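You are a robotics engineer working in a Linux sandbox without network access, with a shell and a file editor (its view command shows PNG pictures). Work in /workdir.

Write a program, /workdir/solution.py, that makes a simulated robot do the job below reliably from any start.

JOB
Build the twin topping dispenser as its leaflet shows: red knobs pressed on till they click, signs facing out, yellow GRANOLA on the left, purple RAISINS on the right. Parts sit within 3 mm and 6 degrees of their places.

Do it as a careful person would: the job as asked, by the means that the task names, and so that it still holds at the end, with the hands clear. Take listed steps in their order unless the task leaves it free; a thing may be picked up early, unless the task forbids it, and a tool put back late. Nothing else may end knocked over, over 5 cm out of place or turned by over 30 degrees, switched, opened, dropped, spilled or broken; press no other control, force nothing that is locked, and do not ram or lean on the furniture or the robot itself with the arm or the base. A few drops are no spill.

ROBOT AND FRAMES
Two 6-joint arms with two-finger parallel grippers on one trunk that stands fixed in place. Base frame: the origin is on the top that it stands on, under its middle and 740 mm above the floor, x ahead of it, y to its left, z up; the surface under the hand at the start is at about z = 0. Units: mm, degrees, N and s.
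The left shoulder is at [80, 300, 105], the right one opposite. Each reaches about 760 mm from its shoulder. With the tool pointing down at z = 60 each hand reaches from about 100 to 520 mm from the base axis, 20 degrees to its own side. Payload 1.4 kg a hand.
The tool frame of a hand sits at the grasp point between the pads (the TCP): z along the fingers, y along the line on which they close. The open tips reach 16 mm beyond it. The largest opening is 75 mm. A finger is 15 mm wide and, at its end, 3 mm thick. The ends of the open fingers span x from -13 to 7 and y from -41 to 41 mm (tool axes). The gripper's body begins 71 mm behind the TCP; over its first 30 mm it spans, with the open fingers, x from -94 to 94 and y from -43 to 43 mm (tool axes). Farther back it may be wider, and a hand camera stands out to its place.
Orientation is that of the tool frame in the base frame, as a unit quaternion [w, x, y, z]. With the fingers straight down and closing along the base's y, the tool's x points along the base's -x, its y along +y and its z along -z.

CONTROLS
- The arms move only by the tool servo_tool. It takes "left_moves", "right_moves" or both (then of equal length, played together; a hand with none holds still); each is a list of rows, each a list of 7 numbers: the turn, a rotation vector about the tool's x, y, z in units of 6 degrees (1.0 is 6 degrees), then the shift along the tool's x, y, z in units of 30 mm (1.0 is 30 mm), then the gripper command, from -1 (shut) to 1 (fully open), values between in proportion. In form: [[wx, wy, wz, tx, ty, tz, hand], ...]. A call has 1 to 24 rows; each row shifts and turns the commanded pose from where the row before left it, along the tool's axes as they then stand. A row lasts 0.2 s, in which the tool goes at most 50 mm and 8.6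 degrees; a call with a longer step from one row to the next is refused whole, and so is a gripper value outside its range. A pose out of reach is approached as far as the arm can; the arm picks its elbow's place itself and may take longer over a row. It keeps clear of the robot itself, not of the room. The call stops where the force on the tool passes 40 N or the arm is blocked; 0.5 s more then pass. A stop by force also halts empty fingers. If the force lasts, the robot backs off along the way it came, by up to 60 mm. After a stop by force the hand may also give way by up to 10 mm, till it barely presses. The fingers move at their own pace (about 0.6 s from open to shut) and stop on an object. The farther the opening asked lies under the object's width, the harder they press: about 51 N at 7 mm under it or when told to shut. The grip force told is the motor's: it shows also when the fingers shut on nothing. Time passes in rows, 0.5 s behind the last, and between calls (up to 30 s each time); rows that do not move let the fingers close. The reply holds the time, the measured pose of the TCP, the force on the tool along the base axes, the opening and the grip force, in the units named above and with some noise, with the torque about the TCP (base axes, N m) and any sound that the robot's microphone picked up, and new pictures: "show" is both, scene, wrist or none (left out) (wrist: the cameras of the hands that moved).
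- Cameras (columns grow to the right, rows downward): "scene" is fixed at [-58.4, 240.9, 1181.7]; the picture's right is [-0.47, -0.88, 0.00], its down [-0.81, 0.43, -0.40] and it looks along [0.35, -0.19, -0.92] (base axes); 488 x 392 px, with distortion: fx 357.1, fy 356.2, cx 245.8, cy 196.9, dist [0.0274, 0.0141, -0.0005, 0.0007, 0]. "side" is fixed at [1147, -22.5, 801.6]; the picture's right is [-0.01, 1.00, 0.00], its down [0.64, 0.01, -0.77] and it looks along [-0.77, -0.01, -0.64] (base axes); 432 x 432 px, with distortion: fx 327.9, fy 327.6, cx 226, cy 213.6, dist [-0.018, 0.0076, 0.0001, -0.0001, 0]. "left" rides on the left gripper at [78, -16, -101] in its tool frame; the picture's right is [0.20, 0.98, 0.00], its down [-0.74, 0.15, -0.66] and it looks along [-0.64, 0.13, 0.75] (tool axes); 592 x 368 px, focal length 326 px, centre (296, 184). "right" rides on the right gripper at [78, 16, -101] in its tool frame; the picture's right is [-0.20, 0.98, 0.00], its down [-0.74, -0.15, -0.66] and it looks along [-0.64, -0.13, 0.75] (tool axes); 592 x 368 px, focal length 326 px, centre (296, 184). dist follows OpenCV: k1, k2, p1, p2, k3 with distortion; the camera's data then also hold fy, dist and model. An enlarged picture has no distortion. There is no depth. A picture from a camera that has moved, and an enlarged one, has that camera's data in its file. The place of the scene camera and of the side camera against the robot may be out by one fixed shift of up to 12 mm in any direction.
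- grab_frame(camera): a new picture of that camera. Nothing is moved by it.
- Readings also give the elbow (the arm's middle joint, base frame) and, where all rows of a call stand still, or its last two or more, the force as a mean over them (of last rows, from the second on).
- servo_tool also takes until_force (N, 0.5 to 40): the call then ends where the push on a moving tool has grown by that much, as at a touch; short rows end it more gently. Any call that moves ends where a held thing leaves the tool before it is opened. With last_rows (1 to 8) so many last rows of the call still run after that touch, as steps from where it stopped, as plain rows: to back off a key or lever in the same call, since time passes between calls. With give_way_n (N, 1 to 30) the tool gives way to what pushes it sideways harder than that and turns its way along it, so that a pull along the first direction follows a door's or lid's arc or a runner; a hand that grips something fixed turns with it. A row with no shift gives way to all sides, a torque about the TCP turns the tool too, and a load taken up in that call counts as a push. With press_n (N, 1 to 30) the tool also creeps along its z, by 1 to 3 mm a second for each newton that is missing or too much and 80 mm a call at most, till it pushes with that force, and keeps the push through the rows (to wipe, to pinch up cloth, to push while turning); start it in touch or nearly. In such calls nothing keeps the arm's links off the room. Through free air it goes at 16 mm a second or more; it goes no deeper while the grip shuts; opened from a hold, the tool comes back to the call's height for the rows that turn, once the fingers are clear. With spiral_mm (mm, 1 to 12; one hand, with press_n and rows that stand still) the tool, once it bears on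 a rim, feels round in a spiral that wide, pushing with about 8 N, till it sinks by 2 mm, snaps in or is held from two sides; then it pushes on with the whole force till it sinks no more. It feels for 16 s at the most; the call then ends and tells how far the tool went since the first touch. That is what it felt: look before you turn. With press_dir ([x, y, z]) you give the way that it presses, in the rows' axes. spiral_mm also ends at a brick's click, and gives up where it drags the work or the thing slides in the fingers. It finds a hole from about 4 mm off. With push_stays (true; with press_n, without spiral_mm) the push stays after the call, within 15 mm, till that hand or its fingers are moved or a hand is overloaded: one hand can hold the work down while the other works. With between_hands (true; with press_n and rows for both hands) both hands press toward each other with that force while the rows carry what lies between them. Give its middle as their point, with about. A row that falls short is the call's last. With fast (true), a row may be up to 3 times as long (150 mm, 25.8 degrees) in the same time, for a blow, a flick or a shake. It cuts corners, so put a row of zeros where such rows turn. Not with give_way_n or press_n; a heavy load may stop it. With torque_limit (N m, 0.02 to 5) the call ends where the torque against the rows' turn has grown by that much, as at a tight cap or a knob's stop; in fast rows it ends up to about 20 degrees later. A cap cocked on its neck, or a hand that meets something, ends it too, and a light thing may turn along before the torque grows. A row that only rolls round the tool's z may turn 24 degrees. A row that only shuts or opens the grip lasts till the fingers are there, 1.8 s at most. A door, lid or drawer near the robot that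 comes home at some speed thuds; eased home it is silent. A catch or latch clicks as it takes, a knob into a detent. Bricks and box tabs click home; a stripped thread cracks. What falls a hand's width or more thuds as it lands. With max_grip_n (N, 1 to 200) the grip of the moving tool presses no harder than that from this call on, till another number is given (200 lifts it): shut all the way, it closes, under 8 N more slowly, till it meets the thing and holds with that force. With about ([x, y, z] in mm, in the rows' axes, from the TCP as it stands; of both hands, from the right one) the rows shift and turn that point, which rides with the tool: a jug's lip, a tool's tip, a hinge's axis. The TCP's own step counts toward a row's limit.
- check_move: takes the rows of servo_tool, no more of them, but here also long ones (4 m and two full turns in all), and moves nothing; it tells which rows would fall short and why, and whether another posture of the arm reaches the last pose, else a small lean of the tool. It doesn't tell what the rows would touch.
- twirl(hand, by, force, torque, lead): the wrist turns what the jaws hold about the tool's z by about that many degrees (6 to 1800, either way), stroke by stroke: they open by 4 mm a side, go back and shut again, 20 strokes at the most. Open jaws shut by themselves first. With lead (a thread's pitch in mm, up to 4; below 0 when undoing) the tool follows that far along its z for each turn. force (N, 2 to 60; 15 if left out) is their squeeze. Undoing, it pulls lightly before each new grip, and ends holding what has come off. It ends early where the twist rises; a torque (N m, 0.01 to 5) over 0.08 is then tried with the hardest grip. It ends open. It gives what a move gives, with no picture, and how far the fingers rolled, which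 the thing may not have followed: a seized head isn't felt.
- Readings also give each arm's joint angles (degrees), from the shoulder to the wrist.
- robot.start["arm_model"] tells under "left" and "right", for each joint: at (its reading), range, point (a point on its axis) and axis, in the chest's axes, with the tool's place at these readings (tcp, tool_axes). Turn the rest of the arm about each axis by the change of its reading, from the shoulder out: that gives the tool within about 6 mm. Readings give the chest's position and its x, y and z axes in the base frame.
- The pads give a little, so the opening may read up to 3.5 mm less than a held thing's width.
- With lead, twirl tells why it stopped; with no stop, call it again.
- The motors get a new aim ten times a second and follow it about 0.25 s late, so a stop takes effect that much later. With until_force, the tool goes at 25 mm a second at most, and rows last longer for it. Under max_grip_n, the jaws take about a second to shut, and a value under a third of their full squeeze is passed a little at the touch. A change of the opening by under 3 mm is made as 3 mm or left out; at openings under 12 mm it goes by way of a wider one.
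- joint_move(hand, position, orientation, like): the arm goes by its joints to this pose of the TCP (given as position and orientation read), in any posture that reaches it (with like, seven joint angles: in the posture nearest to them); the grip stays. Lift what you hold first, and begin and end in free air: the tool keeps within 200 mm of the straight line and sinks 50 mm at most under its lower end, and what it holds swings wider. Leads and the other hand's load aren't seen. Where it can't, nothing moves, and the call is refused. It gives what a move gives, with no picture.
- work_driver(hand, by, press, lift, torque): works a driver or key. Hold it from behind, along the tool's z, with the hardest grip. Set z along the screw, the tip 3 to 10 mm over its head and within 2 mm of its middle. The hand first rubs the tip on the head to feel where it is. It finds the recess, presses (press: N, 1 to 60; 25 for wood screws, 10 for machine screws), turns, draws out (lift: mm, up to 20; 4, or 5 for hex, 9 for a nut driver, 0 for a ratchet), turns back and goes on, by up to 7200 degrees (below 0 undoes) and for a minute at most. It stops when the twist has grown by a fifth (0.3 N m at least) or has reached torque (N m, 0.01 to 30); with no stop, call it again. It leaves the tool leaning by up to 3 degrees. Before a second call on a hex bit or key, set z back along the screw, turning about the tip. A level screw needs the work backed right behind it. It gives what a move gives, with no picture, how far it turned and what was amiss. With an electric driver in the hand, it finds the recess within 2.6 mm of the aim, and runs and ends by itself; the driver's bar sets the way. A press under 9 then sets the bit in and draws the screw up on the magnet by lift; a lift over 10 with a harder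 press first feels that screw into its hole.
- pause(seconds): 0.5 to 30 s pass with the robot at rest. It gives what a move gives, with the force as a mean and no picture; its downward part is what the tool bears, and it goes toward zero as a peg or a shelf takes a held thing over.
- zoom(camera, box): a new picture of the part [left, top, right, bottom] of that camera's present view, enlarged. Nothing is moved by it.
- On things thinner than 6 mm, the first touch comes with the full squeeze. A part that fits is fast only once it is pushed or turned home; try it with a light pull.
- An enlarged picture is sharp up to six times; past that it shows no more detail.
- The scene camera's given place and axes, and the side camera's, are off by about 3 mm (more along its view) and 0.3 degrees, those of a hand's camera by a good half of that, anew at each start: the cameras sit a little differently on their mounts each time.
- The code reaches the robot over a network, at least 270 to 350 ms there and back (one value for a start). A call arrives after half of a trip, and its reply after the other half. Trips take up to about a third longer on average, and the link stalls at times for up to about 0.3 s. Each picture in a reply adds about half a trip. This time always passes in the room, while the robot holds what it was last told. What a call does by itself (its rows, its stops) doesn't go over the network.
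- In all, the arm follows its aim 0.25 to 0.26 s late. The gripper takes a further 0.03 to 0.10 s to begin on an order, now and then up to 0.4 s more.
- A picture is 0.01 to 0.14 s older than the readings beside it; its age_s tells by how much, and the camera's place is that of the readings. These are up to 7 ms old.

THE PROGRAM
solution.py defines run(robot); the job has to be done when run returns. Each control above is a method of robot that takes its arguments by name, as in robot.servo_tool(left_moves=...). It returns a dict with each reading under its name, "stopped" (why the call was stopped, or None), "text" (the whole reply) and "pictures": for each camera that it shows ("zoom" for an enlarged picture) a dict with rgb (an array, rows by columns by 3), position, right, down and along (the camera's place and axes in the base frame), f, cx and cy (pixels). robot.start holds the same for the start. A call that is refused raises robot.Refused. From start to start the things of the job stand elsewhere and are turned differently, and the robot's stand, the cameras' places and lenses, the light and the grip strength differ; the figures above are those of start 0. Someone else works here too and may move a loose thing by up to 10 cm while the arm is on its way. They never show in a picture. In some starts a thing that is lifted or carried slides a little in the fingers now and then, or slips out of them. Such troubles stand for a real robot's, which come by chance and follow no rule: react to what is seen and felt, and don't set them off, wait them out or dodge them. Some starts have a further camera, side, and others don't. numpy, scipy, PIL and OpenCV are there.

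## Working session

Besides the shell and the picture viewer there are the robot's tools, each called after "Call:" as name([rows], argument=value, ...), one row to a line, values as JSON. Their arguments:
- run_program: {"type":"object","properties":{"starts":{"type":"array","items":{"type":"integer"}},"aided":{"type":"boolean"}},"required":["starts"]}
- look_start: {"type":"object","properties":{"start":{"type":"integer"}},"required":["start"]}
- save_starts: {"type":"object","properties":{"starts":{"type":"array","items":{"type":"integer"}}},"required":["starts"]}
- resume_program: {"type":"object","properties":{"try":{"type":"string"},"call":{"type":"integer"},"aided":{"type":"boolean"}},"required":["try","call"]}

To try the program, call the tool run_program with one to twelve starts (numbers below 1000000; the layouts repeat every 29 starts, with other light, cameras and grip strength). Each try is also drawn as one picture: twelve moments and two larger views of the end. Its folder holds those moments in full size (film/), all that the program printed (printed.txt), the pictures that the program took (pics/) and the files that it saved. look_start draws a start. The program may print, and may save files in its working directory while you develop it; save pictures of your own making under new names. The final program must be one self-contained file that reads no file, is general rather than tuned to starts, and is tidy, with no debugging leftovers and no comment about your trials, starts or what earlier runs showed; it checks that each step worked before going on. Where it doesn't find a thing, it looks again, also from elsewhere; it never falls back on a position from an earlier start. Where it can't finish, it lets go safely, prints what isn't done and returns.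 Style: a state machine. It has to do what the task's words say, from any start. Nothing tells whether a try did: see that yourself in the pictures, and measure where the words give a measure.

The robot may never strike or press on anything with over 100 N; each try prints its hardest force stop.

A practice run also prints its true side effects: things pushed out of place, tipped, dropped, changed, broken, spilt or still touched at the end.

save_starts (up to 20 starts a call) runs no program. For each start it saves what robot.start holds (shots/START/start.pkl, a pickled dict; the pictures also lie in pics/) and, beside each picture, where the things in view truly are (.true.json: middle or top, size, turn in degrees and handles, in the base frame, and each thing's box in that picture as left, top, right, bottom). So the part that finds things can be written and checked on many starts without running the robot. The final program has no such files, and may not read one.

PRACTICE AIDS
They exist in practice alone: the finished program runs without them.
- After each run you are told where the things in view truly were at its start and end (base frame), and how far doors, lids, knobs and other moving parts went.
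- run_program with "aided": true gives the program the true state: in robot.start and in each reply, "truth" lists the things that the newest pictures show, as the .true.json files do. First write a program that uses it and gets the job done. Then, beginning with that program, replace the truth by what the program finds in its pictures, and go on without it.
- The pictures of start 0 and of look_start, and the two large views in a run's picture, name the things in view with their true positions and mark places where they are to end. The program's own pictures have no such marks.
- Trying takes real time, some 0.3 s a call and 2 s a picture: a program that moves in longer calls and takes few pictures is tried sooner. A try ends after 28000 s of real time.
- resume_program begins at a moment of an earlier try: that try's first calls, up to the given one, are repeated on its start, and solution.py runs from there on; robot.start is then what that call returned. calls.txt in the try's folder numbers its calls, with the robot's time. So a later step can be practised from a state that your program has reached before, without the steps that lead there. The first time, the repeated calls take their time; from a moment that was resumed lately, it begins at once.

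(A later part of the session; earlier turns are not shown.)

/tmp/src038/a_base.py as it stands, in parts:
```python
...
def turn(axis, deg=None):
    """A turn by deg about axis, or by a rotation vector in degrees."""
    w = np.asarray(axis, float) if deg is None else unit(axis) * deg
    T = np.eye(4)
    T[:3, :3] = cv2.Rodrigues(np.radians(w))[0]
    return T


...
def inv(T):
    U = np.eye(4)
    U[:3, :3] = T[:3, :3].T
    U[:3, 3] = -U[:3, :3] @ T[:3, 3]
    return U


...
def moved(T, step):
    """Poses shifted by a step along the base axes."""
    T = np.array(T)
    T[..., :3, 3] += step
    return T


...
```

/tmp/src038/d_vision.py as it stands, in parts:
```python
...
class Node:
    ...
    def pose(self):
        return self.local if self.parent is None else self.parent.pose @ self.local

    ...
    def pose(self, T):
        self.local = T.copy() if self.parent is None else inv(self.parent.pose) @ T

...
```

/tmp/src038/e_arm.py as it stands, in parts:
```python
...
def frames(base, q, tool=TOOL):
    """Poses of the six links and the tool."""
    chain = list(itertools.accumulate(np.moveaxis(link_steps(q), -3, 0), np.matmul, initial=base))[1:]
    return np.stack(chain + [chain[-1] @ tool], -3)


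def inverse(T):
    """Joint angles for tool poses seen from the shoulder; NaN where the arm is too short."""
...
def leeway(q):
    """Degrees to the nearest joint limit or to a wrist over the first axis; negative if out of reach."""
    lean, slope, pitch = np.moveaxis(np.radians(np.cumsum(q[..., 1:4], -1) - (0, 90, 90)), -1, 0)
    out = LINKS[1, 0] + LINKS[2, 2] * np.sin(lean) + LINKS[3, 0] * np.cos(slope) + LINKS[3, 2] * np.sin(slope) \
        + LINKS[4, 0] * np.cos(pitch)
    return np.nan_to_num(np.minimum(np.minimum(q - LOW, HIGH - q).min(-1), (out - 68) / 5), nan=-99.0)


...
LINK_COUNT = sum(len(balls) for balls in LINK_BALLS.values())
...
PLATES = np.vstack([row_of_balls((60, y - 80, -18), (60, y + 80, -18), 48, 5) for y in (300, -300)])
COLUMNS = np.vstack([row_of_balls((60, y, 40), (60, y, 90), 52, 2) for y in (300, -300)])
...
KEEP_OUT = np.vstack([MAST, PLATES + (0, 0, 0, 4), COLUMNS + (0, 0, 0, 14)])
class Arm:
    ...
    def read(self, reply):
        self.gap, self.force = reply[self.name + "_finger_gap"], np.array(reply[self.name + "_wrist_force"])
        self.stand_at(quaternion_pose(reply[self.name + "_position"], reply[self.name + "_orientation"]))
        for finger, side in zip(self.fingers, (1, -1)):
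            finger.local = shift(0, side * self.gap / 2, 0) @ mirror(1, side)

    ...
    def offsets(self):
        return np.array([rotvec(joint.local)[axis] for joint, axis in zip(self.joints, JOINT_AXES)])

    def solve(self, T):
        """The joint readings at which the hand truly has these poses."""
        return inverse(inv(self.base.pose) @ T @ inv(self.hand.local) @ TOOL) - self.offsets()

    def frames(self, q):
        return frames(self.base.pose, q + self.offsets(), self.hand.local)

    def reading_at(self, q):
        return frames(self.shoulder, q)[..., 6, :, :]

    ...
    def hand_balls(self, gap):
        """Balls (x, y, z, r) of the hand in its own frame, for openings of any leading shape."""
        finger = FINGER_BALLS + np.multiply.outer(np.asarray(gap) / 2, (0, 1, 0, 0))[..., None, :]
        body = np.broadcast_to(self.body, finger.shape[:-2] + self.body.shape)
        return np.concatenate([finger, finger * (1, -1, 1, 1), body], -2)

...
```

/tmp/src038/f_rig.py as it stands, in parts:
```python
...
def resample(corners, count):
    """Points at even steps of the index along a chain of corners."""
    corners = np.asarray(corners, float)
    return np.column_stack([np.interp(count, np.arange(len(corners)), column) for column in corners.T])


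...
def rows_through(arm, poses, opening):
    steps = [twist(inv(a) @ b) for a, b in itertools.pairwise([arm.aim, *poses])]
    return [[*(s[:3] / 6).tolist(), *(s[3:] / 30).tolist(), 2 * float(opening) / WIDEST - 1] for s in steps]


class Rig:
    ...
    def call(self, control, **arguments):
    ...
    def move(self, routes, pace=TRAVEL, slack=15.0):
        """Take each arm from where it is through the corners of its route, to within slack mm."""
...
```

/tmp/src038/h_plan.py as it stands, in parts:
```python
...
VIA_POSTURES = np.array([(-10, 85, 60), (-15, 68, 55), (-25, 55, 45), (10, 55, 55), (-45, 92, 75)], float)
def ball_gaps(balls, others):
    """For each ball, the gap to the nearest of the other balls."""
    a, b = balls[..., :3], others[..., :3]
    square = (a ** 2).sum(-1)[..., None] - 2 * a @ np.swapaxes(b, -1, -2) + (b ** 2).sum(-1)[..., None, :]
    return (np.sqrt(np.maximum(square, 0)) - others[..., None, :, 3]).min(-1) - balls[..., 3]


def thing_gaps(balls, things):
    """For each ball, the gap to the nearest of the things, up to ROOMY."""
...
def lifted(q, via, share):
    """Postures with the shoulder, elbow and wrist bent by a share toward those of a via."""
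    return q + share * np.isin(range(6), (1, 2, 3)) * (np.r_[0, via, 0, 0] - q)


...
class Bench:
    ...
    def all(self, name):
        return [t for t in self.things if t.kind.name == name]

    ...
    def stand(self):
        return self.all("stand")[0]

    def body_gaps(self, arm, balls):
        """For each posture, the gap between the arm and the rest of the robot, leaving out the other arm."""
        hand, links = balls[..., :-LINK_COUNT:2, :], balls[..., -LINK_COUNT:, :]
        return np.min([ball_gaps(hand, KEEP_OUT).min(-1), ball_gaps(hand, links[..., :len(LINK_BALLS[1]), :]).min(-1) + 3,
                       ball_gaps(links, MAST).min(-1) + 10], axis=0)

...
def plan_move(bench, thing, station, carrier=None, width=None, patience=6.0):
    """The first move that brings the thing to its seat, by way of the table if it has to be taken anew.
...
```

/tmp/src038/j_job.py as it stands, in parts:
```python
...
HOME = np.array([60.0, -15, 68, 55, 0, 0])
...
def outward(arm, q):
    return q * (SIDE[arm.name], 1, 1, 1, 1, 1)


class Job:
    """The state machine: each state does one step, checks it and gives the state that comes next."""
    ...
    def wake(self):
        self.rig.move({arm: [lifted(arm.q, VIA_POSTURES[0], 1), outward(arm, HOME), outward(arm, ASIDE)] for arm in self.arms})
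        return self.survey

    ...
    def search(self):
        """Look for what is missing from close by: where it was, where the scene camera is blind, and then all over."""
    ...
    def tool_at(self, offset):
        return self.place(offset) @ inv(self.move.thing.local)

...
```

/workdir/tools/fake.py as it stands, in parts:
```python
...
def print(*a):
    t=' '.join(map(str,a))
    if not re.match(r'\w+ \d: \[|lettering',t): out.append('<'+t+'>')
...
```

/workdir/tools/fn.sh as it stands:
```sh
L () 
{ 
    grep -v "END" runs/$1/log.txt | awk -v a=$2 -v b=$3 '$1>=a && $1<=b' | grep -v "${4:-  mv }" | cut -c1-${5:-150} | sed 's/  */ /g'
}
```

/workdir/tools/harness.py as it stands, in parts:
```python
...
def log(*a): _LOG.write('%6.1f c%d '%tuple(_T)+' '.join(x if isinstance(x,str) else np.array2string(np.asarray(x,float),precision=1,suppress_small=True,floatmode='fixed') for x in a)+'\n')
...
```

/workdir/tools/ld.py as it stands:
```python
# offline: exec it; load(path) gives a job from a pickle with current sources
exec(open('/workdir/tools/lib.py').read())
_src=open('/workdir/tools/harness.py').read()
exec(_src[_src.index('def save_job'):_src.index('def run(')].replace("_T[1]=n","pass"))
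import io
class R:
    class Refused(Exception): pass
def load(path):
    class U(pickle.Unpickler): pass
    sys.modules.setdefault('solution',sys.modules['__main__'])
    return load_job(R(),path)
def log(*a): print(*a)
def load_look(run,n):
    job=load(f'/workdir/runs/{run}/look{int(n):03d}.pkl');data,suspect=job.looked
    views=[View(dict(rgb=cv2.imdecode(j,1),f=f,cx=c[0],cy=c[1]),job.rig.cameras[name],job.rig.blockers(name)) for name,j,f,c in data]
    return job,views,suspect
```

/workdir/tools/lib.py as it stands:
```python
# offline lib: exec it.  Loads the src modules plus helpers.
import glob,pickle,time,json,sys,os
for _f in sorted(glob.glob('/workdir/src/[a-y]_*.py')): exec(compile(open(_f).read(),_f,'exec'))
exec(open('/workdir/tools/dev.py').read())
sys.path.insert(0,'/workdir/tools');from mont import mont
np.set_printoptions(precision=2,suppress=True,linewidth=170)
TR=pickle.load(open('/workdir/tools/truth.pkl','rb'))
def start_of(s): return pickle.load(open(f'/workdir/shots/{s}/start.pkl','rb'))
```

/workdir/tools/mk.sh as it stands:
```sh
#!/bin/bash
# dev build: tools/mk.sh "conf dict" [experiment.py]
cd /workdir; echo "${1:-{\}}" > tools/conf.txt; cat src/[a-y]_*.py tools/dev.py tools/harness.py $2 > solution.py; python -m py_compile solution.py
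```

```bash
cd /workdir; for s in 52 53 55 56 57 31 68 30; do echo "--- $s"; grep "PRINT\|PHANTOM\|FORGET\|HEARD\|STOP\|CRASH\|TIMEUP\|FOLLOW" runs/038_start$s/log.txt | grep -v "PRINT [a-z]* [01]: \[" | cut -c1-110 | sed 's/  */ /g' | head -32; done
```

```text
--- 52
 9.5 c11 ADD pan [178.0 321.7 10.8] 1.26 PHANTOM?
 47.6 c19 PRINT TURNED pan [193.7 318.8 10.7] [ 0.0 -6.1]
 834.9 c497 HEARD heard: snap
 848.2 c506 PRINT choose: no hand can bring the knob to its place
 887.5 c524 PRINT choose: no hand can bring the knob to its place
 900.5 c535 FORGET knob [ 138.9 -299.4 14.5]
 915.7 c538 PRINT choose: no hand can bring the knob to its place
 940.8 c553 PRINT choose: no hand can bring the knob to its place
 969.4 c568 PRINT choose: no hand can bring the knob to its place
 998.5 c583 PRINT choose: no hand can bring the knob to its place
1026.5 c598 PRINT choose: no hand can bring the knob to its place
1054.6 c613 PRINT choose: no hand can bring the knob to its place
1082.5 c628 PRINT choose: no hand can bring the knob to its place
1109.5 c643 PRINT choose: no hand can bring the knob to its place
1138.0 c658 PRINT choose: no hand can bring the knob to its place
1166.1 c673 PRINT choose: no hand can bring the knob to its place
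1193.9 c688 PRINT choose: no hand can bring the knob to its place
1223.2 c703 PRINT choose: no hand can bring the knob to its place
1251.8 c718 PRINT confirm: the knob isn't where it was
1251.8 c718 FORGET knob [ 139.2 -299.0 14.5]
1281.3 c732 PRINT choose: no hand can bring the knob to its place
1306.5 c747 PRINT choose: no hand can bring the knob to its place
1306.5 c747 PRINT not done: knob and the steps that follow
--- 53
 637.8 c422 HEARD heard: snap
 740.0 c494 HEARD heard: snap
1040.5 c691 FOLLOW 0.33>0.33 [0.0 0.0]
--- 55
 9.4 c17 ADD pan [ 337.0 -520.5 10.7] 1.18 PHANTOM?
 231.7 c114 PRINT TURNED pan [ 350.7 -512.9 27.4] [ 0.0 -7.6]
 231.7 c114 PRINT carry: the pan is held the other way round
1014.3 c642 PRINT try_knob: the knob doesn't snap
1104.8 c702 HEARD heard: snap
1219.4 c781 HEARD heard: snap
--- 56
 125.0 c48 PRINT confirm: the raisins isn't where it was
 125.0 c48 FORGET raisins [500.8 -92.7 22.0]
 192.0 c77 PRINT TURNED pan [ 336.3 -462.5 11.0] [ 0.0 -21.7]
 826.2 c504 HEARD heard: snap
 917.1 c568 HEARD heard: snap
1002.6 c620 PRINT approach: the hopper isn't where it was
1002.6 c620 FORGET hopper [ 502.4 -549.3 53.0]
1024.1 c633 FORGET leaflet [661.1 -90.1 129.5]
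--- 57
 322.3 c149 STOP stopped in row 17 (right hand): the held thing left the tool; the commanded pose is now the m
 322.3 c149 HEARD heard: thud, thud
 322.3 c149 PRINT carry: the move stopped: stopped in row 17 (right hand): the held thing left the tool; the c
 322.3 c149 FORGET pan [ 306.9 -470.6 515.8]
 614.0 c242 PRINT search: no pan is to be seen
 933.5 c342 PRINT not done: pan and the steps that follow
--- 31
 107.3 c39 PRINT TURNED pan [ 327.4 -639.2 10.7] [ 0.0 -8.7]
 831.1 c526 HEARD heard: snap
 977.5 c615 HEARD heard: snap
--- 68
 858.7 c510 HEARD heard: snap
 999.5 c603 HEARD heard: snap
--- 30
 142.7 c62 PRINT carry: the left arm doesn't reach
 160.9 c80 PRINT carry: the left arm doesn't reach
 160.9 c94 PRINT carry: the left arm doesn't reach
 190.9 c109 FORGET pan [ 99.4 599.0 29.8]
 950.6 c696 HEARD heard: snap
1149.1 c846 HEARD heard: snap
1249.0 c912 PRINT TURNED hopper [ 611.6 -636.7 53.4] [ 0.0 -44.6 -45.3 -33.1]
```

```bash
cd /workdir; . tools/fn.sh; L 038_start57 215 325 "XXX" 170; grep STOP runs/038_start57/log.txt
```

```text
 215.8 c86 mv r n1 lag [-0.0 0.1 -0.1 0.0 0.3 -0.1] F [-0.7 0.2 -0.8] gap 45.0
 215.8 c87 CHANGE [-0.0 -0.0 -0.6 0.6 1.6 -0.0]
 215.8 c87 look15 ri 0.1s d [-0.0 -0.0 -0.1 0.0 0.1 0.0] *101/0.42 
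 215.8 c89 look16 ri+si+sc 0.2s d [-0.0 -0.0 -0.0 0.1 0.1 0.0] *364/0.42 
 215.8 c89 == grasp pan right st 1 cost 1.4 w 27 [-120.0 -25.0 18.0] [0.0 1.5 0.7] cpu 36
 219.6 c90 mv r n4 lag [-0.2 -0.1 -0.2 1.1 -1.5 -0.9] F [ 0.3 -0.6 1.0] gap 45.0
 221.4 c91 mv r n4 lag [ 0.0 0.1 -0.0 -0.1 -1.4 -2.0] F [ 0.8 -0.9 1.3] gap 45.0
 222.5 c92 mv r n1 lag [-0.3 -0.3 0.0 1.1 -1.0 0.3] F [ 1.9 -0.4 0.5] gap 45.0
 223.6 c93 mv r n1 lag [-0.1 0.1 0.1 -0.0 0.1 0.2] F [-0.8 1.1 -0.9] gap 45.0
 225.2 c94 mv r n1 lag [ 0.3 -0.1 -0.1 0.1 -0.2 0.2] F [ 1.1 -1.1 0.7] gap 27.1
 227.1 c95 mv r n5 lag [ 0.0 0.2 -0.4 0.2 -0.2 0.6] F [ 0.1 -0.9 -1.4] gap 27.1
 227.1 c95 == carry pan right st 1 cost 1.4 w 29 [-120.0 -25.0 18.0] [0.0 1.5 0.7] cpu 36
 227.1 c96 look17 ri 0.2s d [-0.7 -0.2 -0.1 0.3 -0.1 0.8] *42/0.55 
 236.4 c99 mv l n29 lag [ 0.3 0.4 0.4 0.5 1.7 -0.8] F [-0.6 -0.1 0.5] gap 75.0
 244.2 c101 mv l n29 lag [ 0.2 -0.1 -0.2 -0.1 -0.2 -0.3] F [0.5 1.8 4.3] gap 75.0
 258.9 c104 mv r n55 lag [ 0.4 -0.1 -0.1 3.9 1.7 3.6] F [-1.3 -2.8 -2.7] gap 27.1
 260.0 c105 mv r n1 lag [-0.3 0.2 0.1 -1.8 -1.3 -1.1] F [-1.5 -1.4 -2.4] gap 27.1
 260.0 c106 look18 ri 0.2s d [-0.0 -0.3 0.3 -0.3 0.1 0.1] *42/0.64 sta 108/0.54
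 264.3 c107 mv r n13 lag [-0.1 -0.1 0.2 -1.5 -1.3 -0.4] F [1.0 5.2 0.3] gap 27.1
 264.3 c107 == line_up pan right st 1 cost 0.5 w 29 [-120.0 -25.0 18.0] [0.0 1.5 0.7] cpu 38
 265.3 c108 mv r n1 lag [ 0.2 0.2 -0.3 0.6 -1.8 0.0] F [0.6 3.1 0.2] gap 27.1
 265.3 c111 look19 ri+si+sc 0.4s d [-0.0 -0.0 -0.7 0.7 0.2 -0.3] *101/0.58 sta 1242/0.49
 265.3 c111 miss [-120.0 -25.0 18.0] 0.80 [-0.0 -0.1 -0.5 -1.1 0.1 -0.0] Terr [ 0.3 0.9 -0.4] tilt 1/0 yaw -0/0
 265.3 c111 == line_up pan right st 1 cost 0.5 w 29 [-120.0 -25.0 18.0] [0.0 1.5 0.7] cpu 39
 271.6 c112 mv r n16 lag [ 0.2 0.1 0.1 -1.0 -1.8 -1.5] F [ 0.7 2.5 -0.7] gap 27.1
 271.6 c115 look20 ri+si+sc 0.4s d [-0.0 0.4 -0.0 -0.1 -0.4 0.2] *101/0.61 sta 1064/0.49
 271.6 c115 miss [ 0.0 -8.0 18.0] 1.04 [ 0.2 0.5 0.0 -2.2 -0.1 2.3] Terr [-0. 0.9 -0.7] tilt 1/0 yaw 0/0
 271.6 c115 == line_up pan right st 1 cost 0.5 w 29 [-120.0 -25.0 18.0] [0.0 1.5 0.7] cpu 39
 275.1 c116 mv r n3 lag [ 0.1 0.2 -0.2 -0.6 0.2 -1.2] F [-1.0 0.4 0.0] gap 27.1
 276.3 c117 mv r n1 lag [ 0.0 -0.1 0.3 -0.8 -0.4 -0.4] F [ 0.0 1.0 -0.5] gap 27.1
 276.3 c120 look21 ri+si+sc 0.3s d [ 0.1 0.3 -0.0 0.0 -0.0 0.1] *107/0.58 sta 975/0.49
 276.3 c120 miss [ 0.0 -8.0 10.0] 0.28 [-0.1 0.4 -0.3 -0.3 0.8 0.4] Terr [ 0.1 0.9 -0.8] tilt 2/0 yaw 1/0
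 276.3 c120 == insert pan right st 1 cost 0.5 w 29 [-120.0 -25.0 18.0] [0.0 1.5 0.7] cpu 40
 279.9 c121 mv r n3 lag [-0.1 -0.2 0.1 0.3 -1.4 -0.7] F [-0.1 0.9 1.7] gap 27.1
 281.0 c122 mv r n1 lag [-0.2 0.4 -0.0 0.2 -0.9 -0.0] F [0.6 2.1 1.0] gap 27.1
 282.7 c123 mv r n4 lag [-0.1 -0.1 0.1 1.7 -1.0 -0.6] F [-3.7 -0.5 0.9] gap 27.1
 283.8 c124 mv r n1 lag [-0.2 -0.1 0.0 1.9 -0.8 -0.6] F [-3.9 2.9 2.7] gap 27.1
 284.9 c125 mv r n1 lag [-0.1 -0.3 -0.1 1.8 -0.5 -0.4] F [-4.9 3.8 3.5] gap 27.1
 286.0 c126 mv r n1 lag [-0.2 -0.7 -0.4 2.0 -0.0 0.0] F [-3.2 -2.0 1.4] gap 27.1
 286.0 c126 == release pan right st 1 cost 0.5 w 29 [-120.0 -25.0 18.0] [0.0 1.5 0.7] cpu 40
 287.6 c127 mv r n1 lag [ 0.0 -0.3 -0.3 -0.9 0.4 1.8] F [0.3 0.3 0.1] gap 37.1
 289.7 c128 mv r n6 lag [ 0.2 0.4 -0.0 -3.2 -0.5 0.9] F [ 0.2 -0.3 -0.4] gap 37.1
 289.7 c128 == inspect pan right st 1 cost 0.5 w 29 [-120.0 -25.0 18.0] [0.0 1.5 0.7] cpu 40
 289.7 c131 look22 ri+si+sc 0.5s d [ 0.5 -0.3 -0.0 -0.9 -0.5 0.5] *184/0.46 sta 975/0.50
 289.7 c131 proof pan 184/0.46
 289.7 c131 PRINT pan 1: [ 0.5 -0.3 -0.0 -0.9 -0.5 0.5] TRUE [-1.5 -0.3 0.5] yaw 0 tilt 0
 289.7 c131 == choose cpu 40
 289.7 c133 == approach pan right st 0 relay cost 5.7 w 2 [ 0.0 0.0 20.0] [0.0 0.0 0.0] cpu 42
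 298.8 c134 mv r n16 lag [ 0.1 0.2 -0.2 -0.7 0.2 0.4] F [-0.4 0.4 2.3] gap 20.1
 298.8 c135 look23 ri 0.1s d [-0.0 0.0 0.2 -0.0 0.1 -0.0] *3/0.60 sta 58/0.57
 298.8 c137 CHANGE [-0.0 0.0 -0.4 -2.9 0.6 -0.0]
 298.8 c137 look24 ri+si+sc 0.2s d [-0.0 0.0 -0.1 0.4 0.3 -0.0] *250/0.42 sta 58/0.57
 303.9 c138 mv r n10 lag [ 0.2 0.1 -0.1 -1.1 1.7 -0.3] F [ 2.1 -0.8 0.5] gap 20.1
 305.2 c139 mv r n1 lag [-0.2 -0.3 0.0 1.9 0.3 0.4] F [-1.0 1.0 -0.5] gap 20.1
 305.2 c140 look25 ri 0.1s d [-0.0 0.0 0.0 -0.0 -0.0 0.0] *125/0.64 
 305.2 c140 == grasp pan right st 0 relay cost 5.7 w 2 [ 0.0 0.0 20.0] [0.0 0.0 0.0] cpu 43
 307.4 c141 mv r n3 lag [ 0.0 -0.1 0.0 1.2 0.4 -0.9] F [0.8 0.3 1.5] gap 20.1
 309.2 c142 mv r n4 lag [ 0.0 -0.1 0.1 1.5 -0.3 0.7] F [0.9 0.7 1.1] gap 20.1
 310.3 c143 mv r n1 lag [-0.0 0.2 -0.1 -0.8 0.3 -0.5] F [1.8 0.4 0.3] gap 20.1
 311.4 c144 mv r n1 lag [-0.1 -0.0 -0.1 -0.3 0.5 -0.7] F [-0.7 1.3 -0.2] gap 20.1
 312.5 c145 mv r n1 lag [-0.1 -0.0 -0.1 -0.8 0.1 -0.6] F [-0.1 -0.3 2.0] gap 2.0
 314.2 c146 mv r n4 lag [ 0.2 0.0 -0.1 -0.2 -0.3 -0.8] F [ 0.1 0.2 -2.1] gap 2.0
 314.2 c146 == carry pan right st 0 relay cost 5.7 w 4 [ 0.0 0.0 20.0] [0.0 0.0 0.0] cpu 43
 314.2 c147 look26 ri 0.1s d [-0.4 0.2 0.0 0.1 -0.5 0.4] *111/0.70 
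 322.3 c149 STOP stopped in row 17 (right hand): the held thing left the tool; the commanded pose is now the measured one
 322.3 c149 HEARD heard: thud, thud
 322.3 c149 PRINT carry: the move stopped: stopped in row 17 (right hand): the held thing left the tool; the commanded pose is now the measured one
 322.3 c149 == recover pan right st 0 relay cost 4.5 w 4 [ 0.0 0.0 20.0] [0.0 0.0 0.0] cpu 45
 322.3 c149 FORGET pan [ 306.9 -470.6 515.8]
 323.4 c150 mv r n1 lag [ 0.0 0.0 0.0 -0.1 0.0 0.0] F [-0.1 1.1 0.0] gap 0.0
 322.3 c149 STOP stopped in row 17 (right hand): the held thing left the tool; the commanded pose is now the measured one
```

```bash
cd /workdir; . tools/fn.sh; grep "ADD knob\|== approach knob\|== grasp knob\|relay" runs/038_start52/log.txt | cut -c1-140| head -20; L 038_start52 835 920 "  mv \|RATE" 170 | head -30; L 038_start30 60 192 "  mv \|RATE\|look\|proof" 170
```

```text
   9.5 c11   ADD knob [227.9 204.9  14.5] 1.34 
   9.5 c11   ADD knob [ 142.9 -300.4   14.5] 1.10 
 120.1 c50 == approach pan right st 0 relay cost 6.0 w 2 [ 0.0  0.0 20.0] [0.0 0.0 0.0] cpu 26
 138.9 c54 == grasp pan right st 0 relay cost 6.0 w 2 [ 0.0  0.0 20.0] [0.0 0.0 0.0] cpu 26
 148.4 c60 == carry pan right st 0 relay cost 6.0 w 3 [ 0.0  0.0 20.0] [0.0 0.0 0.0] cpu 26
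 159.2 c65 == set_down pan right st 0 relay cost 4.8 w 3 [ 0.0  0.0 20.0] [0.0 0.0 0.0] cpu 28
 743.0 c439 == approach knob left st 0  cost 0.6 w 41 [  0.0 -32.0   0.0] [ 0.0 -4.0  0.0] cpu 72
 758.4 c445 == grasp knob left st 0  cost 0.6 w 41 [  0.0 -32.0   0.0] [ 0.0 -4.0  0.0] cpu 72
 900.5 c535   ADD knob [ 142.9 -300.2   14.5] 1.08 
1265.9 c729   ADD knob [ 142.0 -299.8   14.5] 1.05 
 841.2 c500 == leave_knob knob left st 0 cost 0.5 w 42 [ 0.0 -32.0 0.0] [ 0.0 -4.0 0.0] cpu 76
 841.2 c503 look96 le+ri+sc 0.4s d [ 0.3 0.1 0.1 0.0 0.1 -0.3] *100/0.55 sta 711/0.43
 848.2 c506 == choose cpu 76
 848.2 c506 PRINT choose: no hand can bring the knob to its place
 848.2 c506 == recover knob left st 1 cost inf w 41 [ 0.0 -32.0 0.0] [ 0.0 -4.0 0.0] cpu 77
 848.2 c506 == survey cpu 77
 872.4 c520 == choose cpu 78
 872.4 c520 == confirm cpu 78
 887.5 c524 look97 ri 0.1s d [ 0.0 0.0 0.4 0.6 -0.8 0.0] *36/0.65 
 887.5 c524 proof kno? 36/0.65
 887.5 c524 == choose cpu 80
 887.5 c524 PRINT choose: no hand can bring the knob to its place
 887.5 c524 == recover knob left st 1 cost inf w 41 [ 0.0 -32.0 0.0] [ 0.0 -4.0 0.0] cpu 81
 887.5 c524 == survey cpu 81
 900.5 c535 FORGET knob [ 138.9 -299.4 14.5]
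 900.5 c535 ADD knob [ 142.9 -300.2 14.5] 1.08 
 900.5 c535 == choose cpu 82
 900.5 c535 == confirm cpu 82
 915.7 c538 look98 ri 0.1s d [ 0.0 -0.0 0.3 -0.5 0.2 0.0] *50/0.60 
 915.7 c538 proof kno? 50/0.60
 915.7 c538 == choose cpu 82
 915.7 c538 PRINT choose: no hand can bring the knob to its place
 915.7 c538 == recover knob left st 1 cost inf w 41 [ 0.0 -32.0 0.0] [ 0.0 -4.0 0.0] cpu 83
 915.7 c538 == survey cpu 83
 102.7 c42 == choose cpu 16
 102.7 c42 == confirm cpu 16
 107.3 c44 == choose cpu 16
 107.3 c44 == confirm cpu 16
 112.4 c46 == choose cpu 17
 112.4 c46 == confirm cpu 17
 117.4 c48 == choose cpu 17
 117.4 c50 == approach pan left st 0 cost 3.7 w 27 [120.0 -25.0 40.0] [0.0 1.5 0.7] cpu 23
 135.0 c55 == grasp pan left st 0 cost 3.7 w 27 [120.0 -25.0 40.0] [0.0 1.5 0.7] cpu 24
 142.7 c60 == carry pan left st 0 cost 3.7 w 28 [120.0 -25.0 40.0] [0.0 1.5 0.7] cpu 24
 142.7 c62 PRINT carry: the left arm doesn't reach
 142.7 c62 == recover pan left st 0 cost 0.7 w 28 [120.0 -25.0 40.0] [0.0 1.5 0.7] cpu 24
 142.7 c62 == survey cpu 24
 160.9 c78 == carry pan left st 0 cost 0.7 w 28 [120.0 -25.0 40.0] [0.0 1.5 0.7] cpu 26
 160.9 c80 PRINT carry: the left arm doesn't reach
 160.9 c80 == recover pan left st 0 cost 1.8 w 28 [120.0 -25.0 40.0] [0.0 1.5 0.7] cpu 26
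 160.9 c80 == survey cpu 26
 160.9 c92 == carry pan left st 0 cost 1.8 w 28 [120.0 -25.0 40.0] [0.0 1.5 0.7] cpu 28
 160.9 c94 PRINT carry: the left arm doesn't reach
 160.9 c94 == recover pan left st 0 cost 2.5 w 28 [120.0 -25.0 40.0] [0.0 1.5 0.7] cpu 28
 160.9 c94 == survey cpu 28
 160.9 c106 == lay_aside pan left st 0 cost 2.5 w 28 [120.0 -25.0 40.0] [0.0 1.5 0.7] cpu 29
 190.9 c109 TEXT left hand out of reach, approached as far as the arm can: row 4 (row 4: the arm would meet the robot's body; short by 6.0 mm and 0.0 degrees)
 190.9 c109 FORGET pan [ 99.4 599.0 29.8]
```

```bash
cd /workdir; grep -l "left the tool" runs/*/log.txt | while read f; do echo $f $(grep -A3 "STOP.*left the tool" $f | grep "STOP\|FORGET\|HEARD" | cut -c1-70 | sed 's/  */ /g'); done; ls runs | wc -l; cat > /tmp/q.py <<'EOF'
exec(open('/workdir/tools/ld.py').read())
job=load('runs/038_start30/job60.pkl');b=job.bench
arm=job.carrier;thing=arm.load
m=plan_move(b,thing,job.station,arm,job.move.width,job.move.cost+3);job.move=m
print(m.cost,m.way,m.target.station)
for o in m.way: q=arm.solve(job.tool_at(o));print(q.round(),leeway(q))
EOF
python /tmp/q.py
```

```text
runs/028_start0/log.txt 119.3 c48 STOP stopped in row 5 (left hand): the held thing left the
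runs/031_start41/log.txt 333.5 c219 STOP stopped in row 1 (right hand): the held thing left th 333.5 c219 FORGET pan [190.5 -79.0 26.9]
runs/031_start46/log.txt 850.6 c529 STOP stopped in row 5 (right hand): the held thing left th 850.6 c529 FORGET wheel [151.3 -63.8 69.9]
runs/031_start49/log.txt 235.5 c121 STOP stopped in row 8 (left hand): the held thing left the 235.5 c121 FORGET pan [467.6 479.7 260.9]
runs/035_start38/log.txt 1652.0 c1007 STOP stopped in row 5 (right hand): the held thing left t 1652.0 c1007 FORGET cover [ 467.9 -100.2 157.8]
runs/035_start41/log.txt 189.3 c88 STOP stopped in row 4 (right hand): the held thing left the 189.3 c88 FORGET pan [ 533.9 -350.1 137.9] 272.8 c125 STOP stopped in row 5 (right hand): the held thing left th 272.8 c125 FORGET pan [ 544.5 -342.9 187.6]
runs/036_start43/log.txt 2047.2 c1318 STOP stopped in row 7 (left hand): the held thing left th 2047.2 c1318 HEARD heard: thud
runs/038_start57/log.txt 322.3 c149 STOP stopped in row 17 (right hand): the held thing left t 322.3 c149 HEARD heard: thud, thud
117
0.6680786672963761 [[120.  -25.   40. ]
 [  0.   -8.   40. ]
 [  0.   -8.   10. ]
 [  0.   -8.    0.7]
 [  0.    1.5   0.7]] 0
[-68.  36.  74.  26. -16.  19.] 51.96877135354865
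[-58.  nan  nan  nan -23.  28.] -99.0
[-58.  62.  35.  43. -23.  28.] 12.56466493417058
[-58.  61.  38.  41. -23.  28.] 15.620018054929965
[-58.  67.  28.  45. -22.  28.] 5.721259936184364
```

View /workdir/runs/038_start52/film.png

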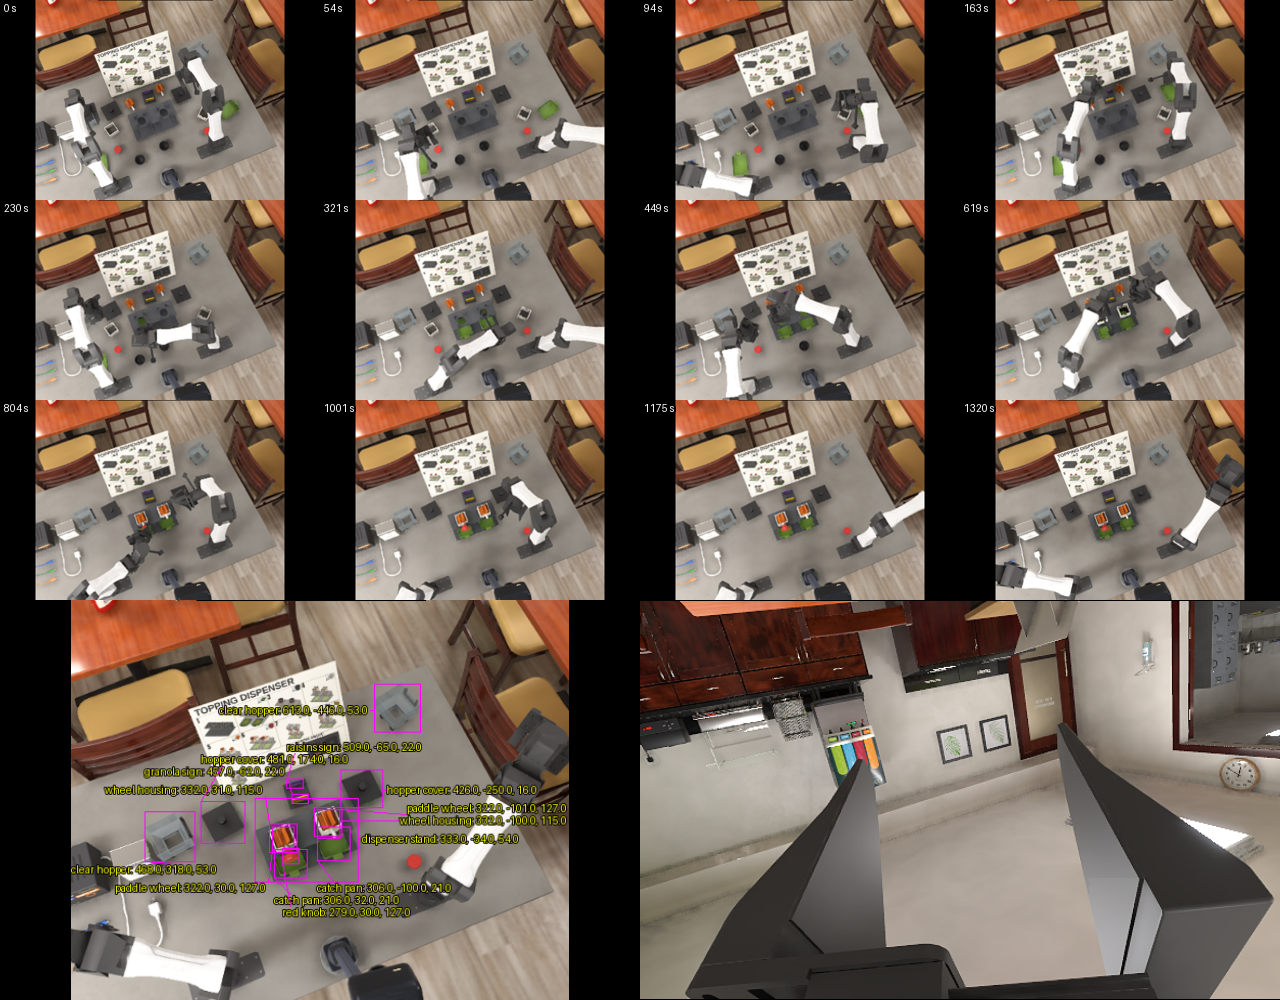

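```bash
cd /workdir; ls runs/038_start52/job*.pkl | tail -40 | tr '\n' ' '; cat > /tmp/q.py <<'EOF'
exec(open('/workdir/tools/ld.py').read())
job=load('runs/038_start52/job524.pkl');b=job.bench
c=[t for t in b.all('knob') if t.station is None][0]
print(c.middle,b.stand.pose[:3,3])
for arm in job.arms:
  print(arm.base.pose[:3,3],arm.offsets())
  H=np.array([h[0] for h in c.kind.holds]);W=np.array([h[1] for h in c.kind.holds])
  T=(c.pose@c.kind.symmetry[:,None]@H[None]).reshape(-1,4,4);W=np.tile(W,24)
  q=arm.solve(T);lw=leeway(q)
  B=arm.balls(np.nan_to_num(q),59.)
  bg=b.body_gaps(arm,B);fl=(B[...,2]-B[...,3]).min(1);tg=thing_gaps(B,[t for t in b.things if t is not c]).min(1)
  ok=np.flatnonzero((lw>0)&(T[:,2,2]<.3)&(fl>0))
  for k in ok[np.argsort(-np.minimum(np.minimum(bg[ok],lw[ok]*3),tg[ok]))][:8]:
    balls=B[k];hand=balls[:-LINK_COUNT]
    print(q[k].round(),'lw %.1f body %.1f keep %.1f (plate %.0f col %.0f) things %.1f'%(lw[k],bg[k],ball_gaps(hand,KEEP_OUT).min(),ball_gaps(hand,PLATES).min(),ball_gaps(hand,COLUMNS).min(),tg[k]),T[k,:3,2].round(2),T[k,:3,0].round(2),W[k])
EOF
python /tmp/q.py
```

```text
runs/038_start52/job485.pkl runs/038_start52/job506.pkl runs/038_start52/job520.pkl runs/038_start52/job524.pkl runs/038_start52/job535.pkl runs/038_start52/job538.pkl runs/038_start52/job549.pkl runs/038_start52/job553.pkl runs/038_start52/job564.pkl runs/038_start52/job568.pkl runs/038_start52/job579.pkl runs/038_start52/job583.pkl runs/038_start52/job594.pkl runs/038_start52/job598.pkl runs/038_start52/job60.pkl runs/038_start52/job609.pkl runs/038_start52/job613.pkl runs/038_start52/job624.pkl runs/038_start52/job628.pkl runs/038_start52/job639.pkl runs/038_start52/job643.pkl runs/038_start52/job654.pkl runs/038_start52/job658.pkl runs/038_start52/job669.pkl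 runs/038_start52/job673.pkl runs/038_start52/job684.pkl runs/038_start52/job688.pkl runs/038_start52/job699.pkl runs/038_start52/job70.pkl runs/038_start52/job703.pkl runs/038_start52/job714.pkl runs/038_start52/job729.pkl runs/038_start52/job732.pkl runs/038_start52/job743.pkl runs/038_start52/job747.pkl runs/038_start52/job83.pkl runs/038_start52/job91.pkl runs/038_start52/job95.pkl runs/038_start52/job99.pkl runs/038_start52/job_end.pkl [ 138.94 -299.38   14.51] [316.17 -38.47   0.03]
[ 60.01 296.99 100.54] [ 0.75  0.13  0.11  3.98 -1.82  0.32]
[-73.  57.  51.  34. -44.  46.] lw 29.0 body -10.7 keep -11.7 (plate 19 col 2) things -0.4 [-0.56 -0.59 -0.59] [ 0.41  0.43 -0.81] 40.8
[-73.  58.  51.  33. -44.  46.] lw 28.6 body -14.0 keep -14.6 (plate 16 col -1) things 0.8 [-0.56 -0.59 -0.59] [ 0.41  0.43 -0.81] 40.8
[-75.  67.  27.  54. -36.  49.] lw 5.1 body -14.8 keep -17.7 (plate 19 col -4) things 19.4 [-0.49 -0.51 -0.71] [ 0.49  0.51 -0.71] 40.8
[-75.  47.  71.  12. -33.  29.] lw 49.4 body -17.8 keep -18.4 (plate 15 col -4) things 24.0 [-0.39 -0.71 -0.59] [ 0.28  0.52 -0.81] 40.8
[-76.  68.  26.  54. -36.  49.] lw 4.3 body -17.8 keep -21.2 (plate 16 col -7) things 18.3 [-0.49 -0.51 -0.71] [ 0.49  0.51 -0.71] 40.8
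[-75.  48.  71.  12. -33.  29.] lw 48.7 body -20.4 keep -20.6 (plate 11 col -7) things 24.8 [-0.39 -0.71 -0.59] [ 0.28  0.52 -0.81] 40.8
[-77.  53.  55.  31. -27.  32.] lw 33.3 body -20.9 keep -25.8 (plate 15 col -12) things 37.7 [-0.34 -0.62 -0.71] [ 0.34  0.62 -0.71] 40.8
[-78.  42.  82.   1. -19.  15.] lw 59.7 body -22.4 keep -25.8 (plate 10 col -12) things 45.0 [-0.19 -0.79 -0.59] [ 0.14  0.57 -0.81] 40.8
[  61.03 -304.31  101.2 ] [ 0.67  0.27  0.05  4.18 -1.36 -0.38]
[ -9.  19. 130.  72.   5.   5.] lw 17.3 body 5.8 keep 4.7 (plate 29 col 19) things 29.9 [-0.69  0.17 -0.71] [-0.69  0.17  0.71] 40.8
[ -9.  19. 131.  71.   5.   5.] lw 18.2 body 4.4 keep 2.7 (plate 26 col 17) things 28.5 [-0.69  0.17 -0.71] [-0.69  0.17  0.71] 40.8
[  1.  20. 129.  72.   2.   1.] lw 17.0 body 1.1 keep 11.9 (plate 34 col 26) things 16.7 [-0.71 -0.02 -0.71] [-0.71 -0.02  0.71] 40.8
[ -8.   9. 134.  69.   5.   6.] lw 20.3 body 0.6 keep 4.5 (plate 28 col 18) things 45.0 [-0.57  0.14 -0.81] [-0.79  0.19  0.59] 40.8
[ -8.   9. 134.  68.   5.   6.] lw 21.2 body -0.0 keep 3.0 (plate 25 col 17) things 45.0 [-0.57  0.14 -0.81] [-0.79  0.19  0.59] 40.8
[  1.  20. 130.  71.   2.   1.] lw 17.9 body -0.6 keep 9.9 (plate 31 col 24) things 14.8 [-0.71 -0.02 -0.71] [-0.71 -0.02  0.71] 40.8
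[-19.  18. 131.  71.   9.   8.] lw 18.1 body -0.7 keep -3.3 (plate 24 col 11) things 45.0 [-0.62  0.34 -0.71] [-0.62  0.34  0.71] 40.8
[-18.   8. 135.  68.   8.  10.] lw 20.9 body -1.6 keep -3.6 (plate 24 col 10) things 45.0 [-0.52  0.28 -0.81] [-0.71  0.39  0.59] 40.8
```

```bash
cd /workdir; cat > tools/x6.py <<'EOF'

def experiment(job):
    job.wake();rig=job.rig;rng=np.random.default_rng(1);out=[]
    arm=rig.arms['right'];left=rig.arms['left']
    rig.move({left:[outward(left,HOME)]})
    rig.move({arm:[outward(arm,HOME),np.array([0,-15,85,60,0,0.])]})
    t0=time.time()
    while len(out)<900 and time.time()-t0<420:
        own=rng.random()<.8
        c=np.array([60,-300 if own else 300,0.]);az=rng.uniform(-80,80) if own else rng.uniform(-60,30);d=turn(Z,az)[:3,0]
        R=turn(Z,rng.uniform(0,360))@turn(Y,180-rng.uniform(-60,60))
        rs=np.linspace(150,55,20);z=rng.uniform(20,60);op=rng.choice([40.,60,75])
        T=np.array([moved(R,c+r*d+z*Z) for r in rs]);q=inverse(inv(arm.shoulder)@T)
        good=leeway(q)>1;n=int(np.argmin(np.r_[good,False]))
        if n<12: continue
        q=q[:n];B=arm.balls(q,op)
        if (B[...,2]-B[...,3]).min()<0 or job.bench.body_gaps(arm,B).min()>12: continue
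        way=resample([arm.goal,lifted(q[0],VIA_POSTURES[0],.5),q[0]],np.linspace(0,2,5)[1:-1])
        rows=rows_through(arm,arm.reading_at(np.vstack([way,q])),op)
        try: text=rig.call('check_move',right_moves=rows)['text']
        except Setback as e: log('REF',str(e));continue
        m=re.search(r"fall short: row ([\d, ]+)(.*)",text)
        out.append((own,op,q,[int(k)-4 for k in m[1].split(',')] if m else [],m[2] if m else ''))
    pickle.dump(out,open('probes.pkl','wb'))
EOF
tools/mk.sh "dict(tmax=900)" tools/x6.py
```

```text
(no output)
```

Call:
run_program(starts=[52])

```text
start 52: the program ran to its end; ended at 336 s after 827 calls; force stops 0; side effects: none; picture: runs/039_start52/film.png
truly, at the start (base frame, mm): dispenser stand middle [333.0, -34.0, 54.0], turned -90.0 degrees; catch pan middle [211.0, 325.0, 11.0], turned 78.0 degrees; black chute middle [145.0, 115.0, 19.0], turned 134.0 degrees; wheel housing middle [365.0, 207.0, 20.0], turned -165.0 degrees; paddle wheel middle [471.0, 55.0, 21.0], turned -80.0 degrees; clear hopper middle [468.0, 318.0, 53.0], turned 8.0 degrees; granola sign middle [457.0, -62.0, 22.0], turned -94.0 degrees; hopper cover middle [481.0, 174.0, 16.0], turned -82.0 degrees; catch pan middle [233.0, -475.0, 11.0], turned 15.0 degrees; black chute middle [167.0, -36.0, 19.0], turned 40.0 degrees; wheel housing middle [257.0, -324.0, 20.0], turned -139.0 degrees; paddle wheel middle [493.0, -143.0, 21.0], turned -87.0 degrees; clear hopper middle [613.0, -446.0, 53.0], turned 13.0 degrees; raisins sign middle [509.0, -65.0, 22.0], turned -94.0 degrees; hopper cover middle [426.0, -250.0, 16.0], turned -88.0 degrees; red knob middle [245.0, 209.0, 15.0], turned 99.0 degrees
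truly, at the end (base frame, mm): dispenser stand middle [333.0, -34.0, 54.0], turned -90.0 degrees; catch pan middle [211.0, 325.0, 11.0], turned 78.0 degrees; black chute middle [145.0, 115.0, 19.0], turned 134.0 degrees; wheel housing middle [365.0, 207.0, 20.0], turned -165.0 degrees; paddle wheel middle [471.0, 55.0, 21.0], turned -80.0 degrees; clear hopper middle [468.0, 318.0, 53.0], turned 8.0 degrees; granola sign middle [457.0, -62.0, 22.0], turned -94.0 degrees; hopper cover middle [481.0, 174.0, 16.0], turned -82.0 degrees; catch pan middle [233.0, -475.0, 11.0], turned 15.0 degrees; black chute middle [167.0, -36.0, 19.0], turned 40.0 degrees; wheel housing middle [257.0, -324.0, 20.0], turned -139.0 degrees; paddle wheel middle [493.0, -143.0, 21.0], turned -87.0 degrees; clear hopper middle [613.0, -446.0, 53.0], turned 13.0 degrees; raisins sign middle [509.0, -65.0, 22.0], turned -94.0 degrees; hopper cover middle [426.0, -250.0, 16.0], turned -88.0 degrees; red knob middle [245.0, 209.0, 15.0], turned 99.0 degrees
placed 0 cpu 5 calls 827
```

```bash
cd /workdir; cat > /tmp/q.py <<'EOF'
exec(open('/workdir/tools/ld.py').read())
r=R();r.start=start_of(23);job=Job(r);arm=job.rig.arms['right']
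P=pickle.load(open('runs/039_start52/probes.pkl','rb'));print(len(P))
import collections
print(collections.Counter(re.sub(r'[-\d.]+','',p[4])[:60] for p in P))
def feats(q,op):
    B=arm.balls(q,op);hand=B[...,:-LINK_COUNT,:];links=B[...,-LINK_COUNT:,:]
    return np.stack([ball_gaps(hand,PLATES).min(-1),ball_gaps(hand,COLUMNS).min(-1),ball_gaps(hand,links[...,:7,:]).min(-1),job.bench.body_gaps(arm,B)],-1)
for own in (True,False):
    rows=[];free=[]
    for o,op,q,bad,txt in P:
        if o!=own: continue
        if bad and bad[0]<=0: continue
        k=bad[0] if bad else len(q)
        f=feats(q,op)
        if bad: rows.append(np.r_[f[k-1],op,np.hypot(*(arm.reading_at(q[k-1])[:2,3]-(60,-300 if o else 300)))])
        free+=list(f[:k])
    rows=np.array(rows);free=np.array(free)
    print(own,len(rows),'last allowed: percentiles plate col upper mine op r');print(np.percentile(rows,[0,5,25,50,75,95,100],axis=0).round(1))
    print('free min',np.percentile(free,[0,1,5],axis=0).round(1))
    for op in (40,60,75): print(op,np.percentile(rows[rows[:,4]==op,3],[5,50,95]).round(1))
EOF
python /tmp/q.py
```

```text
822
Counter({"(row : the arm would meet the robot's body; short by  mm and": 808, '(row : the arm would meet the other arm; short by  mm and  d': 14})
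True 579 last allowed: percentiles plate col upper mine op r
[[-13.5 -12.8 -13.9 -25.7  40.   60. ]
 [  4.6   2.3  -8.2 -12.   40.   80. ]
 [ 19.6  17.    0.3  -0.8  40.  110. ]
 [ 29.8  25.8   6.9   6.4  60.  130. ]
 [ 44.7  35.3  16.2  15.   75.  140. ]
 [ 64.2  54.7  35.4  23.8  75.  150. ]
 [ 83.   70.5  63.2  32.7  75.  150. ]]
free min [[-13.5 -12.8 -13.9 -25.7]
 [  1.    0.3  -8.5 -13.1]
 [ 12.   10.6  -2.6  -5. ]]
40 [-9.  17.  27.9]
60 [-13.    8.1  21.8]
75 [-12.6   3.7  16.4]
False 27 last allowed: percentiles plate col upper mine op r
[[  3.5   7.9 173.1  -6.1  40.   90. ]
 [  9.7  10.4 175.4  -3.6  40.   96.5]
 [ 18.5  17.4 201.1   2.9  40.  102.5]
 [ 30.3  26.2 217.5   8.3  60.  120. ]
 [ 37.9  31.9 233.1  14.9  75.  135. ]
 [ 56.2  48.2 239.3  27.6  75.  145. ]
 [ 66.1  55.2 241.6  30.8  75.  150. ]]
free min [[  3.5   7.9 173.1  -6.1]
 [ 10.9  11.4 174.1  -2.6]
 [ 17.8  17.4 177.1   2.6]]
40 [ 4.  14.9 29.7]
60 [-0.2  4.3 12.5]
75 [-5.2  3.7 19.4]
```

```bash
cd /workdir; cat > /tmp/q2.py <<'EOF'
exec(open('/workdir/tools/ld.py').read())
from scipy.optimize import least_squares
r=R();r.start=start_of(23);job=Job(r);arm=job.rig.arms['right']
P=pickle.load(open('runs/039_start52/probes.pkl','rb'))
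Q=[];own=[];OP=[];bad0=[]
for o,op,q,bad,txt in P:
    if bad and bad[0]<=0: bad0.append(q[0]);continue
    if bad: k=bad[0];Q.append((q[k-1]+q[k])/2);own.append(o);OP.append(op)
Q=np.array(Q);own=np.array(own);OP=np.array(OP)
F=frames(arm.shoulder,Q);T=F[:,6]
# in the tool frame: where is the nearest point of the column axis / of the upper arm axis
def seg(a,b,n=12): return a[:,None]+(b-a)[:,None]*np.linspace(0,1,n)[None,:,None]
col=np.where(own[:,None],[60,-300,0],[60,300,0]).astype(float)
import matplotlib;matplotlib.use('Agg');import matplotlib.pyplot as plt
f,ax=plt.subplots(2,3,figsize=(15,10))
def tool(p): return np.einsum('nji,nkj->nki',T[:,:3,:3],p-T[:,None,:3,3])
C=tool(seg(col,col+(0,0,105),8));U=tool(seg(F[:,1,:3,3],F[:,2,:3,3],12))
H=arm.hand_balls(60.)
for row,(pts,name) in enumerate(((C,'col'),(U,'upper'))):
    for a,(i,j) in zip(ax[row],((0,2),(1,2),(0,1))):
        k=3-i-j
        for lo,hi,c in ((-15,15,'r'),):
            mid={0:-30,1:0,2:-75}[k]
            sel=np.abs(pts[...,k]-mid)<18
            a.plot(pts[...,i][sel],pts[...,j][sel],'.',ms=3,color=c)
        for b in H: a.add_patch(plt.Circle((b[i],b[j]),b[3],fill=False,lw=.3))
        a.set_aspect('equal');a.set_xlim(-220,220);a.set_ylim(-260,180);a.set_title(name+' '+'xyz'[i]+'xyz'[j]);a.grid()
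plt.tight_layout();plt.savefig('v/a.png',dpi=70)
pickle.dump((Q,own,OP,np.array(bad0)),open('/tmp/bq.pkl','wb'))
EOF
python /tmp/q2.py
```

```text
Traceback (most recent call last):
  File "/tmp/q2.py", line 14, in <module>
    import matplotlib;matplotlib.use('Agg');import matplotlib.pyplot as plt
    ^^^^^^^^^^^^^^^^^
ModuleNotFoundError: No module named 'matplotlib'
```

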